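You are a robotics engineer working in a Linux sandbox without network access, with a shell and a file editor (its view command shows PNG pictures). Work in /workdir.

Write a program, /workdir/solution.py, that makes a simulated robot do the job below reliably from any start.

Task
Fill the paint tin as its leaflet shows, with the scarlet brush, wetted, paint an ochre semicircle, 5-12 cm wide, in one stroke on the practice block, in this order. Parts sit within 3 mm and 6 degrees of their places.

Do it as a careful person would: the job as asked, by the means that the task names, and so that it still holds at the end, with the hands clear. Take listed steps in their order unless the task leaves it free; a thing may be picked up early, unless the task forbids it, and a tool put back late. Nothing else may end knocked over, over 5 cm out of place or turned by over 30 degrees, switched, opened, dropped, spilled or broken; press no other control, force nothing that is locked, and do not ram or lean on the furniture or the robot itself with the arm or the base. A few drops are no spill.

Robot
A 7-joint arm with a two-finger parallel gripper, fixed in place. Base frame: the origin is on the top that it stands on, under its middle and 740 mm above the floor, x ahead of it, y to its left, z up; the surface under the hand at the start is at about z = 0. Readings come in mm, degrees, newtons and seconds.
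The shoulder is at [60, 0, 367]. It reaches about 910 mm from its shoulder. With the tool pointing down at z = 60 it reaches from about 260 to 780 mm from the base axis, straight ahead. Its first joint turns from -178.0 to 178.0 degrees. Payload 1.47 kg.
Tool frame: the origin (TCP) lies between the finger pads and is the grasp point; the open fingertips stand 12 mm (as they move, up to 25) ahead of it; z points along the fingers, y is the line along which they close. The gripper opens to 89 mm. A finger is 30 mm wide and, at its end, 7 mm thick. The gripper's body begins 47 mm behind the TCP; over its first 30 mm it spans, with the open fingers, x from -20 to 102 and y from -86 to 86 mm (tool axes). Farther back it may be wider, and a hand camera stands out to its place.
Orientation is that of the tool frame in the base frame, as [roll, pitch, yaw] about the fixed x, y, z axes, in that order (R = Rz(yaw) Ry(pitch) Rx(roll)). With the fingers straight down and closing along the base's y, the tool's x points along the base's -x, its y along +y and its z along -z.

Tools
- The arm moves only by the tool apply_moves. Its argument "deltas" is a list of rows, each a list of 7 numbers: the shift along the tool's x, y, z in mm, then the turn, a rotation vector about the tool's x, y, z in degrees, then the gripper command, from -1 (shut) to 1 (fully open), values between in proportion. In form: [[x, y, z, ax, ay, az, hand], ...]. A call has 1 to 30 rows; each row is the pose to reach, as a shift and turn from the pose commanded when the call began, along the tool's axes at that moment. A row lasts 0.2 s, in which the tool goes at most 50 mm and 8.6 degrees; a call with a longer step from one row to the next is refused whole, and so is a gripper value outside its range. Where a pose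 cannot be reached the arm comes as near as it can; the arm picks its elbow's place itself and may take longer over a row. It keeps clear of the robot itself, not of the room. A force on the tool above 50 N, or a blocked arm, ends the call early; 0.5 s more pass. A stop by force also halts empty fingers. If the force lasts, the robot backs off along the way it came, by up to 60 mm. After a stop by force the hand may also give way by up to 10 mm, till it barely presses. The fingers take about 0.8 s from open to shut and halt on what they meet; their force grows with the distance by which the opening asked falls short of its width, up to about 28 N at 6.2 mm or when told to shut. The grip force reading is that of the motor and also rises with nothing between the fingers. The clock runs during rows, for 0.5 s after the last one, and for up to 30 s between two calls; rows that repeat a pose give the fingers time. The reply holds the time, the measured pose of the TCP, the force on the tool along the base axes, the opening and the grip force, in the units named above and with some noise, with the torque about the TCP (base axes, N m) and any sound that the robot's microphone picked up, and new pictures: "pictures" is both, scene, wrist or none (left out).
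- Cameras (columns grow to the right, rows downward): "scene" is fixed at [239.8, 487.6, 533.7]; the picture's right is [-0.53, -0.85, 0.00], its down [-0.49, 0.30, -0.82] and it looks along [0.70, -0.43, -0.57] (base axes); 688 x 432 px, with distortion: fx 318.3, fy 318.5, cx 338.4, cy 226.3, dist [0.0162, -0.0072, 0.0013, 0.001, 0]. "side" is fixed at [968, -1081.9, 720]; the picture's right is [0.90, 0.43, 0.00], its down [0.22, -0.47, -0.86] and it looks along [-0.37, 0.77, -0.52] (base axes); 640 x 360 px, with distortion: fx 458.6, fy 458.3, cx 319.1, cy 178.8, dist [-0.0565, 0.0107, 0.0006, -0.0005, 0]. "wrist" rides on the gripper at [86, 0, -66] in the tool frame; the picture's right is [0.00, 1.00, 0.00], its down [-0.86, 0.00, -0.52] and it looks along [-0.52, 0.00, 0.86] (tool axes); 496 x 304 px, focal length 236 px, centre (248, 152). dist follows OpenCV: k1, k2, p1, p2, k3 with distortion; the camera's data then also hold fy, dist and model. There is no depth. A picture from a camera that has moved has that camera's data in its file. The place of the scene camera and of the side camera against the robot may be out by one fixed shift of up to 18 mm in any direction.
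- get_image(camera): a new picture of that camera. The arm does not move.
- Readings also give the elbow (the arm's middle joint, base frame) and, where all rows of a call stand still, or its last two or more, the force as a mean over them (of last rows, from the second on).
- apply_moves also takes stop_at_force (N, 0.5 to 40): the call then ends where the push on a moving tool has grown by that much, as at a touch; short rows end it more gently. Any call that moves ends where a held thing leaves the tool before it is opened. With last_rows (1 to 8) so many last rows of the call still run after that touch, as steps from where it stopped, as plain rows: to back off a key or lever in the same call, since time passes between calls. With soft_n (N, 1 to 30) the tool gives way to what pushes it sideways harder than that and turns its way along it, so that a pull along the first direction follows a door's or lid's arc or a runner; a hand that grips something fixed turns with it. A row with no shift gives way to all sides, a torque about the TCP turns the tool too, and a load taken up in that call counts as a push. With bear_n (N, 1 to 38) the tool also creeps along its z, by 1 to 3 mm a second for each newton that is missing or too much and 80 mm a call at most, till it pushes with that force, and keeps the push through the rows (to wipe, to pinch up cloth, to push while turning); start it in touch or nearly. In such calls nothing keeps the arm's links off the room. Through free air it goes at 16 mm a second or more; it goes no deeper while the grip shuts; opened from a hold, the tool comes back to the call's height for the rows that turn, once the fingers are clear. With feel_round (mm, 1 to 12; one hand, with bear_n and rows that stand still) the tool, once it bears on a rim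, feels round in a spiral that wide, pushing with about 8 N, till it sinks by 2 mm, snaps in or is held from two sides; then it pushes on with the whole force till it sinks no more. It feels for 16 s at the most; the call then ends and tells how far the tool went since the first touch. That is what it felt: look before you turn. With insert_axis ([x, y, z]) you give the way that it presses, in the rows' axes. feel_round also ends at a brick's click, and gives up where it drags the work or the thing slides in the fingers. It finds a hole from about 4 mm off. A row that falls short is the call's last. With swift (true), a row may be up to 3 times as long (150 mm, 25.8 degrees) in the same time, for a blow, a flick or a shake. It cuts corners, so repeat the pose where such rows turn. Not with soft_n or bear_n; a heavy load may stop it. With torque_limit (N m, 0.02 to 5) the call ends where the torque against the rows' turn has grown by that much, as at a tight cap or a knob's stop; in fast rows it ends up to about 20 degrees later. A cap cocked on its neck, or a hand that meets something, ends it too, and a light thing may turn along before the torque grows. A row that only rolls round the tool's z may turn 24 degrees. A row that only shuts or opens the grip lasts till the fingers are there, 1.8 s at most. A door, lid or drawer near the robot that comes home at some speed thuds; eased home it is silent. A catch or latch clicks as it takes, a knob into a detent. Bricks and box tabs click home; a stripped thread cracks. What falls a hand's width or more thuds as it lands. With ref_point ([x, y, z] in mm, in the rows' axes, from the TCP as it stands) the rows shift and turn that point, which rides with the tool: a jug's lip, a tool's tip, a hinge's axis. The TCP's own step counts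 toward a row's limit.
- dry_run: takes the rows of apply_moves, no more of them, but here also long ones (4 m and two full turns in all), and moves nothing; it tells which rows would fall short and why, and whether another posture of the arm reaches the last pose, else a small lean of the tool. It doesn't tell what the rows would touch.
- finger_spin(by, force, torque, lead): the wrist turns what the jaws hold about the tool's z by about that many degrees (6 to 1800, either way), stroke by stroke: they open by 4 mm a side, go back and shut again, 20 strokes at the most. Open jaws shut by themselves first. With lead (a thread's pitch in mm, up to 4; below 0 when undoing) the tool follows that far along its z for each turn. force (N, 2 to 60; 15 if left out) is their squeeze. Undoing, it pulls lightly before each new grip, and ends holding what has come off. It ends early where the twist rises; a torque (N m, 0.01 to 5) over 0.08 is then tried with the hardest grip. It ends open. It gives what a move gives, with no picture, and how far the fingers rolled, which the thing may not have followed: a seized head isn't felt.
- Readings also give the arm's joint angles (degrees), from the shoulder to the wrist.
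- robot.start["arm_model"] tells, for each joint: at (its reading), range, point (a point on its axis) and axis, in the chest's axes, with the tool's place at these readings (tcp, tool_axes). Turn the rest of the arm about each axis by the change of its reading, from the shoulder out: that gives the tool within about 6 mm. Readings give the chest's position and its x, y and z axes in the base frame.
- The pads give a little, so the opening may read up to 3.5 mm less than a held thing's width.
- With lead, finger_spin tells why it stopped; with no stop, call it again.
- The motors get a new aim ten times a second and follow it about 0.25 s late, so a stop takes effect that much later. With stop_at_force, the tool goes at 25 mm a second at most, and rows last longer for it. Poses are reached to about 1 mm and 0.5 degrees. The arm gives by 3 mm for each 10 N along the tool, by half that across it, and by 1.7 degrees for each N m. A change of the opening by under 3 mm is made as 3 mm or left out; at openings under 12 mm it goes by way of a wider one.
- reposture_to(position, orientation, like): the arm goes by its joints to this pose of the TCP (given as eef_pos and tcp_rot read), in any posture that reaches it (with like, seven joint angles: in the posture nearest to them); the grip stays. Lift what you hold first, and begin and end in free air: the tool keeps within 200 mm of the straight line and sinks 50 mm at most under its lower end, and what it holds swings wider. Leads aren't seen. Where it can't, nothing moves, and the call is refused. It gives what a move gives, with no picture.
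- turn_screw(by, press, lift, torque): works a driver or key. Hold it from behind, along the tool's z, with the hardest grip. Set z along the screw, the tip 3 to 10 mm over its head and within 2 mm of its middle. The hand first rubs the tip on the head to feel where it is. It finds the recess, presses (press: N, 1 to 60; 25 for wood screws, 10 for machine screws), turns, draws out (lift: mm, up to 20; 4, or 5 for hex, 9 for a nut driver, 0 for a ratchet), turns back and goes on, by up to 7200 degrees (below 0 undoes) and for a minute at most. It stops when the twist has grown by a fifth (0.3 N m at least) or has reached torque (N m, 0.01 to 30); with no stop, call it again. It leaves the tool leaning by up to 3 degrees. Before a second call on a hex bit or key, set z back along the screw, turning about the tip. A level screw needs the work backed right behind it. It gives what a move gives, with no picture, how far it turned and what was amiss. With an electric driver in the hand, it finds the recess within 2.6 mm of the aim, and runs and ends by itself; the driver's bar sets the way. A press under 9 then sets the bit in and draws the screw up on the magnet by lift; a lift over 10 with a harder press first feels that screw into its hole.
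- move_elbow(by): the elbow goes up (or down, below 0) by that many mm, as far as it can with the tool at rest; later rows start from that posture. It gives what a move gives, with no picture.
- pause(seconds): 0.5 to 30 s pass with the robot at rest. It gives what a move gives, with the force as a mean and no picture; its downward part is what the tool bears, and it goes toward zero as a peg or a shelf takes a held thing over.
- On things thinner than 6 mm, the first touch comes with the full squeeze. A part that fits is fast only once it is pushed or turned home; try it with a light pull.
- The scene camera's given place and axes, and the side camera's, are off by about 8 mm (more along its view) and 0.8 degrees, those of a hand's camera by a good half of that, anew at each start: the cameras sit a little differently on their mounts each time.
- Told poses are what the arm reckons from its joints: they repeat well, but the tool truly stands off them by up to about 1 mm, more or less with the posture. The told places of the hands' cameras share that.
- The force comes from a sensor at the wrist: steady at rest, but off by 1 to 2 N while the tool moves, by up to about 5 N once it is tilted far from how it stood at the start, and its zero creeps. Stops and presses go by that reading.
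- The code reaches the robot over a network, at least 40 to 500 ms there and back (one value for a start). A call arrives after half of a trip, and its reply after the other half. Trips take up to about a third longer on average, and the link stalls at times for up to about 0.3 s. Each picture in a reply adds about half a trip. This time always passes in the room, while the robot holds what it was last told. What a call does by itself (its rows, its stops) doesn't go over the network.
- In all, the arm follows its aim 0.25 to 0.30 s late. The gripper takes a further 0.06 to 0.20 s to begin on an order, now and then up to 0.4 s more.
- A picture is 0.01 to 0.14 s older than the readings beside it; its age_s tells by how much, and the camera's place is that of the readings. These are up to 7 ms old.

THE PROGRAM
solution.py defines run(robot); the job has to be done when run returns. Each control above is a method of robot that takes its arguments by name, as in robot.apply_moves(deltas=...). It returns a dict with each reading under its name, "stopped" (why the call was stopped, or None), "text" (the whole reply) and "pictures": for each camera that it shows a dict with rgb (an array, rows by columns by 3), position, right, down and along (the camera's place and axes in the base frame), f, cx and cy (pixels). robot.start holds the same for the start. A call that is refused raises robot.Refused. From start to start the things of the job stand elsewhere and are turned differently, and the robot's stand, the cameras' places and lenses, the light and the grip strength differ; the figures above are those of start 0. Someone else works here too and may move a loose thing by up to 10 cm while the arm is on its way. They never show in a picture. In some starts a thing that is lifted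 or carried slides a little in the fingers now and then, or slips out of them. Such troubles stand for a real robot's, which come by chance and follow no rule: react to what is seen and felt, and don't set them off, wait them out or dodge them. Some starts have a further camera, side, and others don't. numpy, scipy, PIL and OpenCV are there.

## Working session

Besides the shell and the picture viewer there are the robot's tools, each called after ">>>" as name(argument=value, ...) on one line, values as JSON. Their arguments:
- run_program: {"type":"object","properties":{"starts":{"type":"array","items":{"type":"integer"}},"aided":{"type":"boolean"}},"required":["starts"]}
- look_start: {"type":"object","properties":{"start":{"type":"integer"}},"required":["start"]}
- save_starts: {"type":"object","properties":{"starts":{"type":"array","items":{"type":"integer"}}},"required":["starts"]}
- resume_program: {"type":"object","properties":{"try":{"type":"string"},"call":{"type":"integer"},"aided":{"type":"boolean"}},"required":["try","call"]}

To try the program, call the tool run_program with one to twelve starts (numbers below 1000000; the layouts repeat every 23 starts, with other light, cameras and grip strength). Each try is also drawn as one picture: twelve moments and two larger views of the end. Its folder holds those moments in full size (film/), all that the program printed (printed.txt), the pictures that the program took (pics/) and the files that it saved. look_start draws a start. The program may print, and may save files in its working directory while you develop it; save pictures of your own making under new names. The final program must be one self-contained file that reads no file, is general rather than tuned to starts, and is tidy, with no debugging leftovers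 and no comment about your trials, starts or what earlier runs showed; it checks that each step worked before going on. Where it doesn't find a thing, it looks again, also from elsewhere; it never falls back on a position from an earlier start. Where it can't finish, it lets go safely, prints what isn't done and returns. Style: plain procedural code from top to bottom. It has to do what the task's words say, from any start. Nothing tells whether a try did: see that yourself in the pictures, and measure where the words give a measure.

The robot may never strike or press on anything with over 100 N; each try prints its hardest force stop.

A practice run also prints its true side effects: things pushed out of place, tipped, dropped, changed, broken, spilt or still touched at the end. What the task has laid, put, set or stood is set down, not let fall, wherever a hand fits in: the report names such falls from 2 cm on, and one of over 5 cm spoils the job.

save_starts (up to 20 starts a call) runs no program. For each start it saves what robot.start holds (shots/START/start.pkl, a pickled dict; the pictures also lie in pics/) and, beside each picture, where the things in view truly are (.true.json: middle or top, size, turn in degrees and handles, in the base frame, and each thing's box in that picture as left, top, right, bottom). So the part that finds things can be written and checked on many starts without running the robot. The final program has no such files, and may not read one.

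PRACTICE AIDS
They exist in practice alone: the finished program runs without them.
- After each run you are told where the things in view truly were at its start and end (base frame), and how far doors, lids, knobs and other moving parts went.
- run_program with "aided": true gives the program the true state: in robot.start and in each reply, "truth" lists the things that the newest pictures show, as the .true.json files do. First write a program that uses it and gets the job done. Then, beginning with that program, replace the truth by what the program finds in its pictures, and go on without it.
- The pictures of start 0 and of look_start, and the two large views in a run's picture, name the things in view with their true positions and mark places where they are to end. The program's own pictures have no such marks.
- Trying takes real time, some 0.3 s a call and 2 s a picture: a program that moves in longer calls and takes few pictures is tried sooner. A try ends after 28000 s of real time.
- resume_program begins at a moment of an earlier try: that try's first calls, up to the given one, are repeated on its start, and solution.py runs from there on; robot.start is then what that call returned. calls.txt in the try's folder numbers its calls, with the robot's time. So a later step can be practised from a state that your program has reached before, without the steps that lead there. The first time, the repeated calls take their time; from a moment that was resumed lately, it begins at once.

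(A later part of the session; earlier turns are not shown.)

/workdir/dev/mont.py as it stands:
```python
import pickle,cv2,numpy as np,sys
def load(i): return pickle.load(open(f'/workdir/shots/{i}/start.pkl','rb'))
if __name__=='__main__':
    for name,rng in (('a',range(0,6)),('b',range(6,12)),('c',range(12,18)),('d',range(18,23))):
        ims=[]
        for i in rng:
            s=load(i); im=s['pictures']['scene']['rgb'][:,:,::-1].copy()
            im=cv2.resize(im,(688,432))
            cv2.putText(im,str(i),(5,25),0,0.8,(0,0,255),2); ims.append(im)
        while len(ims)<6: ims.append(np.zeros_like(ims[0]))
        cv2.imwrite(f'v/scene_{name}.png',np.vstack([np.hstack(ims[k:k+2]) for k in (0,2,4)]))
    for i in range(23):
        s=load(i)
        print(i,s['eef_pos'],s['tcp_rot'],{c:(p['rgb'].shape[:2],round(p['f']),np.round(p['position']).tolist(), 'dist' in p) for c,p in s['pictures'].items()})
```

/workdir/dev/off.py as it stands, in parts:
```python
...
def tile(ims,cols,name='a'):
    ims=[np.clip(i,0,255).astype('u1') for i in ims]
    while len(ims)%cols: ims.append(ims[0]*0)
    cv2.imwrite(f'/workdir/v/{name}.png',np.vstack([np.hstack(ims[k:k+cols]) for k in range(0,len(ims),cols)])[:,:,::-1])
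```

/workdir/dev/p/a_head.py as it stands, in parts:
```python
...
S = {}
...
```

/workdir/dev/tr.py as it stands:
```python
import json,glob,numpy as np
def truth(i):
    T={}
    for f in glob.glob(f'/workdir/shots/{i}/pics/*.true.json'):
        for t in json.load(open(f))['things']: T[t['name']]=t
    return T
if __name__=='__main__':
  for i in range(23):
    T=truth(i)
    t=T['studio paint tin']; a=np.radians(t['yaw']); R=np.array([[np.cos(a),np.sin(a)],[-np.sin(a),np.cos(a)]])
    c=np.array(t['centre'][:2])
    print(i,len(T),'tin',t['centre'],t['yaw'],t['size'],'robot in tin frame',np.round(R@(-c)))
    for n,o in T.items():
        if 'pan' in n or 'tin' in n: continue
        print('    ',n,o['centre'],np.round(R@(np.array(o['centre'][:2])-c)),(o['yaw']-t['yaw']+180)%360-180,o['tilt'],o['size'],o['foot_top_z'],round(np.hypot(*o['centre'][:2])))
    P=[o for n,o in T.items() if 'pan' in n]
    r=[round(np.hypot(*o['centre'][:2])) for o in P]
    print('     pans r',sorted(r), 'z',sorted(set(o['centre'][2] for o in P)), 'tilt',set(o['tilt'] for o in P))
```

```bash
cd /workdir; cut -c1-150 runs/013_start16/log.txt | grep -v "took\|check_pan [2-8] \|tin True" | head -90
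```

```text
[17 t32] posture off [ 69.1  -2.5   0.7 156.6 -56.2  28.5 120.6] [ 54.   -2.7  15.7 156.7 -55.1  27.8 119.7]
[29 t57] posture off [  76.5    0.9    0.1  137.8   28.1   62.1 -141.6] [  61.3    0.8   15.5  138.    27.9   61.7 -141.5]
[56 t114] examine [-90.  225.5  14. ] v20 (2, 0, 172) | orange whole p d[ 0.5 -0.8  0.5] tilt 0 yaw 172.0
[58 t119] examine [-150.  -25.   14.] v21 (4, 0, 173) | rose whole pan d[ 0.1 -1.   0.5] tilt 0 yaw -7.0
[67 t136] lettering [0.12200000137090683, 0.004999999888241291] v25
[67 t136] examine [-187.5  216.5   14. ] v25 (11, 0, 160) | chinese white  d[ 0.2 -0.7  0.5] tilt 0 yaw -20.0
[69 t140] examine [-258.  -179.5   14. ] v26 (5, 0, -6) | violet whole p d[-0.4 -0.9  0.5] tilt 0 yaw -6.0
[80 t157] lettering [0.07199999690055847, 0.1120000034570694] v30
[80 t157] examine [  34.5 -113.5   14. ] v30 (None, 180, -5) | yellow ochre w d[ 0.6 -1.1  0.5] tilt 180 yaw 175.0
[84 t164] examine [-279.  182.   14.] v31 (3, 0, 127) | cadmium red wh d[ 0.1 -0.8  0.5] tilt 0 yaw 127.0
[87 t168] examine [-112.5   35.    14. ] v32 (6, 0, 98) | cobalt blue wh d[ 0.2 -0.8  0.5] tilt 0 yaw 97.0
[90 t172] examine [-301.5   21.5   14. ] v33 (7, 0, 84) | turquoise whol d[ 0.5 -0.6  0.5] tilt 0 yaw -96.0
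[92 t174] examine [-345.    27.5   14. ] v34 (0, 0, 124) | lemon yellow w d[ 0.1 -0.9  0.5] tilt 0 yaw 124.0
[94 t177] examine [-274.5 -131.5   14. ] v35 (10, 0, 130) | lamp black who d[-0.  -1.3  0.5] tilt 0 yaw 129.0
[96 t181] examine [-351.   -29.5   14. ] v36 (8, 0, 137) | sap green whol d[-0.  -0.9  0.5] tilt 0 yaw 137.0
[103 t195] examine [-195.  -67.   14.] v39 (9, 0, 102) | burnt umber wh d[ 0.2 -0.8  0.5] tilt 0 yaw -78.0
[103 t195] bearings [ 0.6 -1.2  5.1  0.3  0.1 -0.1] [array([205. ,  -9.5]), array([150., 140.]), array([-200.,  151.]), array([276.5,  90. ])]
[107 t202] check_pan 0 v40 123.5 | lemon yellow w d[-0.1 -0.6  0.5] tilt 0 yaw 124.0
[116 t219] touch 0.53 [0.2, 0.2, 0.2] 30.0
[119 t222] sits 0 True [-0.5 -0.5  0. ] | lemon yellow w d[-0.8 -1.2  0.7] tilt 0 yaw 90.0
[119 t222] turning None 180 ([0.0, -130.0, 0.0, 8.0, -3.2], -30.0, np.float64(44.0), np.float64(36.4), array([  39.,   29.,    3.,  135.,   38.,   61.
[124 t234] check_pan None v43 -5.0 | yellow ochre w d[ 0.6 -1.1  0.5] tilt 180 yaw 175.0
[135 t259] touch 0.17 [0.7, 0.1, 0.6] 30.0
[137 t261] aside [  20.2 -144.6    0.2]
[145 t279] examine [  20.2 -144.6    0.2] v46 (1, 91, 37) | yellow ochre w d[-0.2 -0.8 -0. ] tilt 90 yaw -95.0
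[145 t279] turning 1 91 ([180.0, -100.0, 0.0, -8.0, 6.0], -10.0, np.float64(44.0), np.float64(23.7), array([ 87.,   9.,  -1., 158.,  -3.,  22.,   3.])
[148 t285] check_pan 1 v47 37.5 | yellow ochre w d[-0.2 -0.8 -0. ] tilt 90 yaw -95.0
[156 t302] touch 1.1 [0.1, 0.0, 0.6] 30.0
[158 t305] aside [  20.2 -144.6    0.2]
[164 t318] examine [  20.2 -144.6    0.2] v50 (1, 91, 143) | yellow ochre w d[ 0.3 -1.2  0.5] tilt 90 yaw -95.0
[164 t318] turning 1 91 ([180.0, -100.0, 0.0, -8.0, 6.0], -10.0, np.float64(44.0), np.float64(23.7), array([ 84.,   9.,   1., 158.,   2.,  23.,  -2.])
[167 t324] check_pan 1 v51 143.3 | yellow ochre w d[ 0.3 -1.2  0.5] tilt 90 yaw -95.0
[175 t342] touch -0.5 [-0.2, 0.3, 0.4] 30.0
[177 t345] aside [  20.2 -144.6    0.2]
[183 t358] examine [  20.2 -144.6    0.2] v54 (9, 90, 42) | yellow ochre w d[ 0.1 -0.7  0.3] tilt 90 yaw -95.0
[183 t358] turning 9 90 ([180.0, -90.0, 0.0, -8.0, 6.0], 0.0, np.float64(44.0), np.float64(23.6), array([ 89.,   7.,  -4., 166.,   0.,   6.,   0.]))
[186 t364] check_pan 9 v55 42.4 | yellow ochre w d[ 0.1 -0.7  0.3] tilt 90 yaw -95.0
[194 t382] touch 0.6 [0.1, 0.2, -0.1] 30.0
[196 t385] aside [  20.2 -144.6    0.2]
[202 t398] examine [  20.2 -144.6    0.2] v58 (9, 91, 72) | yellow ochre w d[ 0.2 -0.8  0.6] tilt 90 yaw -95.0
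[202 t398] turning 9 91 ([180.0, -90.0, 0.0, -8.0, 6.0], 0.0, np.float64(44.0), np.float64(23.5), array([ 87.,   7.,  -2., 166.,   0.,   6.,   0.]))
[205 t404] check_pan 9 v59 72.5 | yellow ochre w d[ 0.2 -0.8  0.6] tilt 90 yaw -95.0
[213 t422] touch -0.6 [0.0, 0.2, 0.0] 30.0
[215 t425] aside [  20.2 -144.6    0.2]
[221 t438] examine [  20.2 -144.6    0.2] v62 (1, 90, 164) | yellow ochre w d[ 0.8 -1.3  0.4] tilt 90 yaw -95.0
[221 t438] turning 1 90 ([180.0, -80.0, 0.0, 4.0, -6.0], -40.0, np.float64(44.0), np.float64(20.2), array([ 76.,   5.,   5., 172.,  -8.,  -7.,   4.]))
[223 t443] posture off [ 76.4   5.    5.3 172.   -7.8  -7.2   4.4] [ 68.8   4.9  16.8 172.2   5.3  -7.1  -5. ]
[224 t444] check_pan 1 v63 164.4 | yellow ochre w d[ 0.8 -1.3  0.4] tilt 90 yaw -95.0
[235 t467] touch -0.8 [0.2, 0.4, 0.3] 30.0
[237 t470] aside [  20.2 -144.6    0.2]
[242 t478] examine [  20.2 -144.6    0.2] v64 (1, 0, 86) | yellow ochre w d[ 0.2 -0.6  0.5] tilt 0 yaw -94.0
[245 t484] check_pan 1 v65 85.3 | yellow ochre w d[ 0.1 -0.1  0.5] tilt 0 yaw -94.0
[253 t502] touch 0.06 [0.2, 0.3, 0.4] 30.0
[256 t506] sits 1 True [0.2 0.2 0. ] | yellow ochre w d[ 0.1 -0.3  0.9] tilt 0 yaw -90.0
[268 t529] touch 0.25 [0.1, 0.3, 0.6] 30.0
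[271 t532] sits 2 True [-0.4 -0.8  0. ] | orange whole p d[-0.6 -0.4  0.6] tilt 0 yaw 90.0
[286 t558] touch -1.17 [0.1, 0.2, 0.8] 30.0
[289 t562] sits 3 True [0.2 0.7 0. ] | cadmium red wh d[0.3 0.  0.5] tilt 0 yaw 90.0
[300 t582] touch 0.5 [-0.3, 0.2, 0.2] 30.0
[303 t586] sits 4 True [0.3 0.6 0. ] | rose whole pan d[ 0.2 -0.3  0.5] tilt 0 yaw -90.0
[316 t609] touch -0.02 [-0.2, 0.1, -0.3] 30.0
[319 t613] sits 5 True [0.2 0.6 0. ] | violet whole p d[ 0.  -0.5  0.5] tilt 0 yaw -90.0
[330 t635] touch 5.44 [0.0, -0.1, 0.2] 30.0
[333 t639] touch 5.64 [-0.1, 0.1, 0.2] 30.0
[336 t644] touch 0.54 [-0.3, 0.3, 0.2] 30.0
[339 t647] sits 6 True [-0.2 -0.5  0. ] | cobalt blue wh d[ 0.2 -1.2  0.7] tilt 0 yaw -90.0
[352 t670] touch 0.12 [-0.2, 0.2, 0.8] 30.0
[355 t673] sits 7 True [ 0.  -0.6  0. ] | turquoise whol d[ 0.  -0.7  0.6] tilt 0 yaw -90.0
[369 t699] touch 1.2 [0.3, 0.0, 0.2] 30.0
[372 t702] sits 8 True [-0.5 -1.   0. ] | sap green whol d[-1.1 -0.9  0.7] tilt 0 yaw 90.0
[375 t706] check_pan 9 v89 102.0 | burnt umber wh d[ 0.2 -0.4  0.5] tilt 0 yaw -78.0
[383 t724] touch 4.18 [-0.2, 0.2, 0.2] 30.0
[386 t728] touch -0.52 [-0.2, 0.2, 0.4] 30.0
[389 t732] sits 9 True [0.3 0.6 0. ] | burnt umber wh d[ 0.  -0.   0.7] tilt 0 yaw 90.0
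[393 t739] check_pan 10 v92 129.5 | lamp black who d[ 0.3 -1.4  0.5] tilt 0 yaw 129.0
[397 t746] take TROUBLE the fingers did not shut on the thing
[401 t751] examine [-275.5 -134.2    5.7] v93 None 
[401 t751] PRINT Trying again: the fingers did not shut on the thing
[410 t767] examine [-342.  -161.5   18. ] v95 (10, 0, 136) | lamp black who d[ 0.2 -0.1  0.5] tilt 0 yaw 136.0
[410 t767] searched
[413 t771] check_pan 10 v96 135.7 | lamp black who d[ 0.4 -0.4  0.5] tilt 0 yaw 136.0
[423 t791] touch 0.61 [-0.3, -0.6, 0.7] 30.0
[426 t795] sits 10 True [-0.1  0.6  0. ] | lamp black who d[ 0.1 -0.7  0.6] tilt 0 yaw 90.0
[430 t805] check_pan 11 v99 159.5 | chinese white  d[-0.2 -0.7  0.5] tilt 0 yaw -20.0
[439 t825] touch 3.86 [-0.3, -0.2, 0.1] 30.0
[442 t829] touch -0.24 [0.1, 0.2, 0.5] 30.0
[445 t832] sits 11 True [-0.3 -0.2  0. ] | chinese white  d[-0.  -1.5  0.3] tilt 0 yaw 90.0
[449 t838] tube v102 (array([-201.6,  151.3,   -0.2]), -90.0, np.float64(21.5)) | travel brush t d[-0.3 -3.2 24. ] tilt 9 yaw -90.0
[458 t855] touch -1.5 [0.0, 0.1, 0.1] 8.9
[462 t860] tube v104 (array([ -1. , -45.7,  -0.2]), -90.2, np.float64(17.3)) | travel brush t d[-0.  -3.1 21. ] tilt 21 yaw -90.0
```

View /workdir/runs/013_start16/film.png

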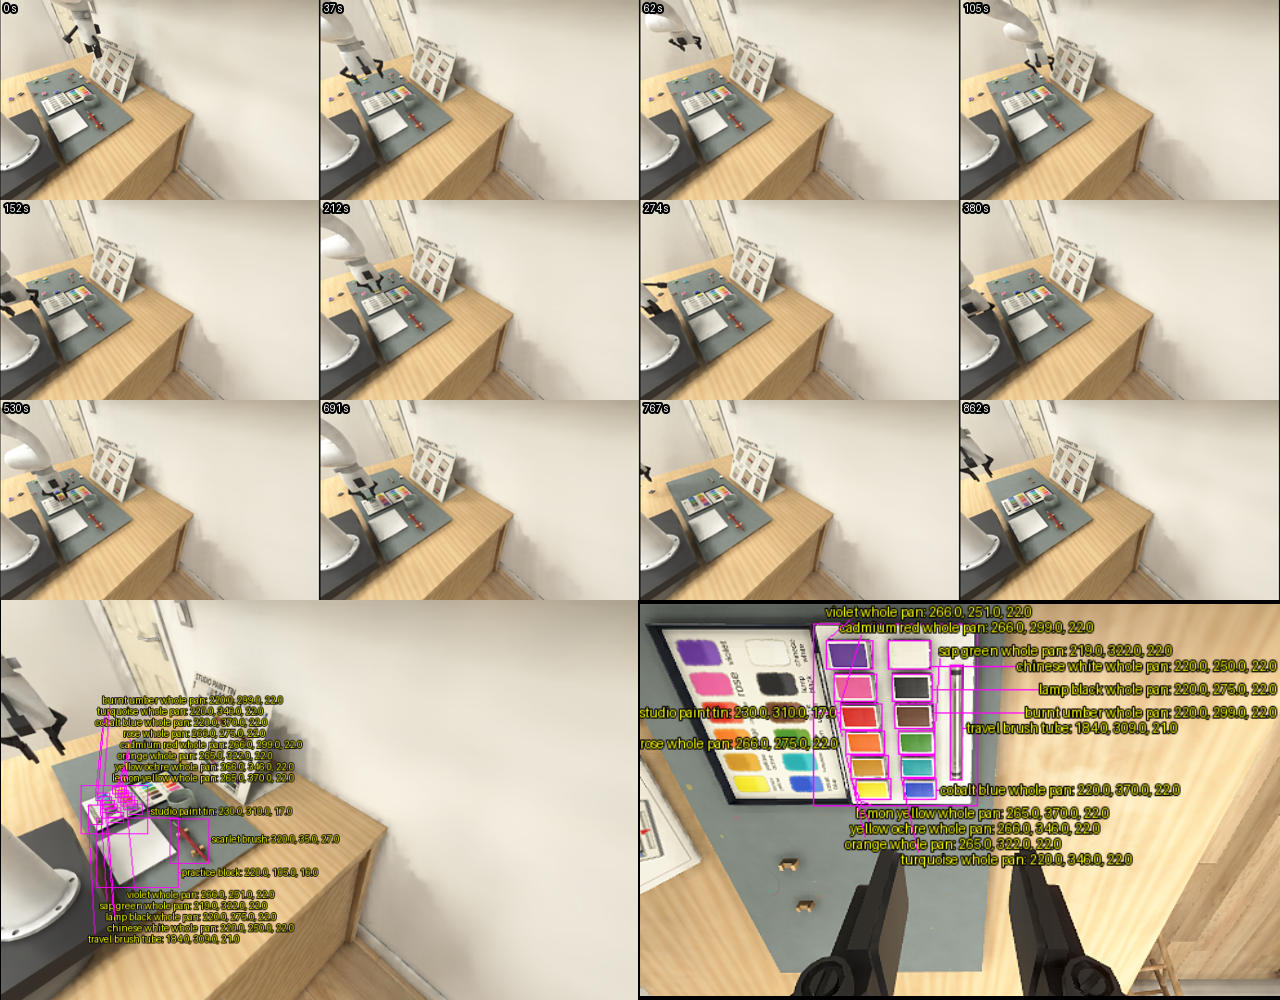

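```bash
cd /workdir; grep "tin True\|touch\|sits" runs/013_start16/log.txt | cut -c1-70 | tail -42; cat >> dev/off.py <<'E'
def dbg(d):
    D=pickle.load(open(glob.glob(f'/workdir/runs/{d}*/dbg.pkl')[-1],'rb')); S.clear(); S.update(D['S']); S['packed']={}; S['numbers']=itertools.count(100)
    for v in D['views']: v['rgb']=v['rgb'].astype('f4')
    return D['views']
E
cat > dev/t16.py <<'E'
exec(open('dev/off.py').read())
V=dbg('013')
tile([V[k]['rgb'] for k in (25,30,90,91,102,104)],2)
E
python3 dev/t16.py
```

```text
[286 t558] touch -1.17 [0.1, 0.2, 0.8] 30.0
[289 t562] tin True [229.7 310.9   0. ] -89.98 v73
[289 t562] sits 3 True [0.2 0.7 0. ] | cadmium red wh d[0.3 0.  0.5] t
[298 t576] tin True [230.  311.1  -0.1] -89.88 v75
[300 t582] touch 0.5 [-0.3, 0.2, 0.2] 30.0
[303 t586] tin True [229.7 310.9   0. ] -89.86 v76
[303 t586] sits 4 True [0.3 0.6 0. ] | rose whole pan d[ 0.2 -0.3  0.5
[314 t603] tin True [229.8 310.7   0.1] -89.65 v78
[316 t609] touch -0.02 [-0.2, 0.1, -0.3] 30.0
[319 t613] tin True [229.7 310.8  -0. ] -89.68 v79
[319 t613] sits 5 True [0.2 0.6 0. ] | violet whole p d[ 0.  -0.5  0.5
[328 t630] tin True [229.9 310.5  -0.3] -89.98 v81
[330 t635] touch 5.44 [0.0, -0.1, 0.2] 30.0
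[333 t639] touch 5.64 [-0.1, 0.1, 0.2] 30.0
[336 t644] touch 0.54 [-0.3, 0.3, 0.2] 30.0
[339 t647] tin True [229.8 310.7  -0.2] -89.99 v82
[339 t647] sits 6 True [-0.2 -0.5  0. ] | cobalt blue wh d[ 0.2 -1.2  
[350 t663] tin True [229.9 311.   -0.1] -89.97 v84
[352 t670] touch 0.12 [-0.2, 0.2, 0.8] 30.0
[355 t673] tin True [230.  311.   -0.1] -89.99 v85
[355 t673] sits 7 True [ 0.  -0.6  0. ] | turquoise whol d[ 0.  -0.7  
[367 t692] tin True [229.7 310.8  -0.2] -90.01 v87
[369 t699] touch 1.2 [0.3, 0.0, 0.2] 30.0
[372 t702] tin True [230.1 311.   -0.2] -89.97 v88
[372 t702] sits 8 True [-0.5 -1.   0. ] | sap green whol d[-1.1 -0.9  
[381 t718] tin True [229.8 311.2   0. ] -89.94 v90
[383 t724] touch 4.18 [-0.2, 0.2, 0.2] 30.0
[386 t728] touch -0.52 [-0.2, 0.2, 0.4] 30.0
[389 t732] tin True [230.  310.9  -0.2] -89.99 v91
[389 t732] sits 9 True [0.3 0.6 0. ] | burnt umber wh d[ 0.  -0.   0.7
[421 t785] tin True [229.7 311.2   0.1] -89.99 v97
[423 t791] touch 0.61 [-0.3, -0.6, 0.7] 30.0
[426 t795] tin True [229.8 311.5  -0.1] -89.9 v98
[426 t795] sits 10 True [-0.1  0.6  0. ] | lamp black who d[ 0.1 -0.7 
[437 t819] tin True [229.8 310.9   0.3] -89.85 v100
[439 t825] touch 3.86 [-0.3, -0.2, 0.1] 30.0
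[442 t829] touch -0.24 [0.1, 0.2, 0.5] 30.0
[445 t832] tin True [229.8 311.    0.2] -89.78 v101
[445 t832] sits 11 True [-0.3 -0.2  0. ] | chinese white  d[-0.  -1.5 
[456 t849] tin True [229.6 311.3   0.2] -89.97 v103
[458 t855] touch -1.5 [0.0, 0.1, 0.1] 8.9
[462 t860] tin True [229.7 311.1   0.2] -89.95 v104
```

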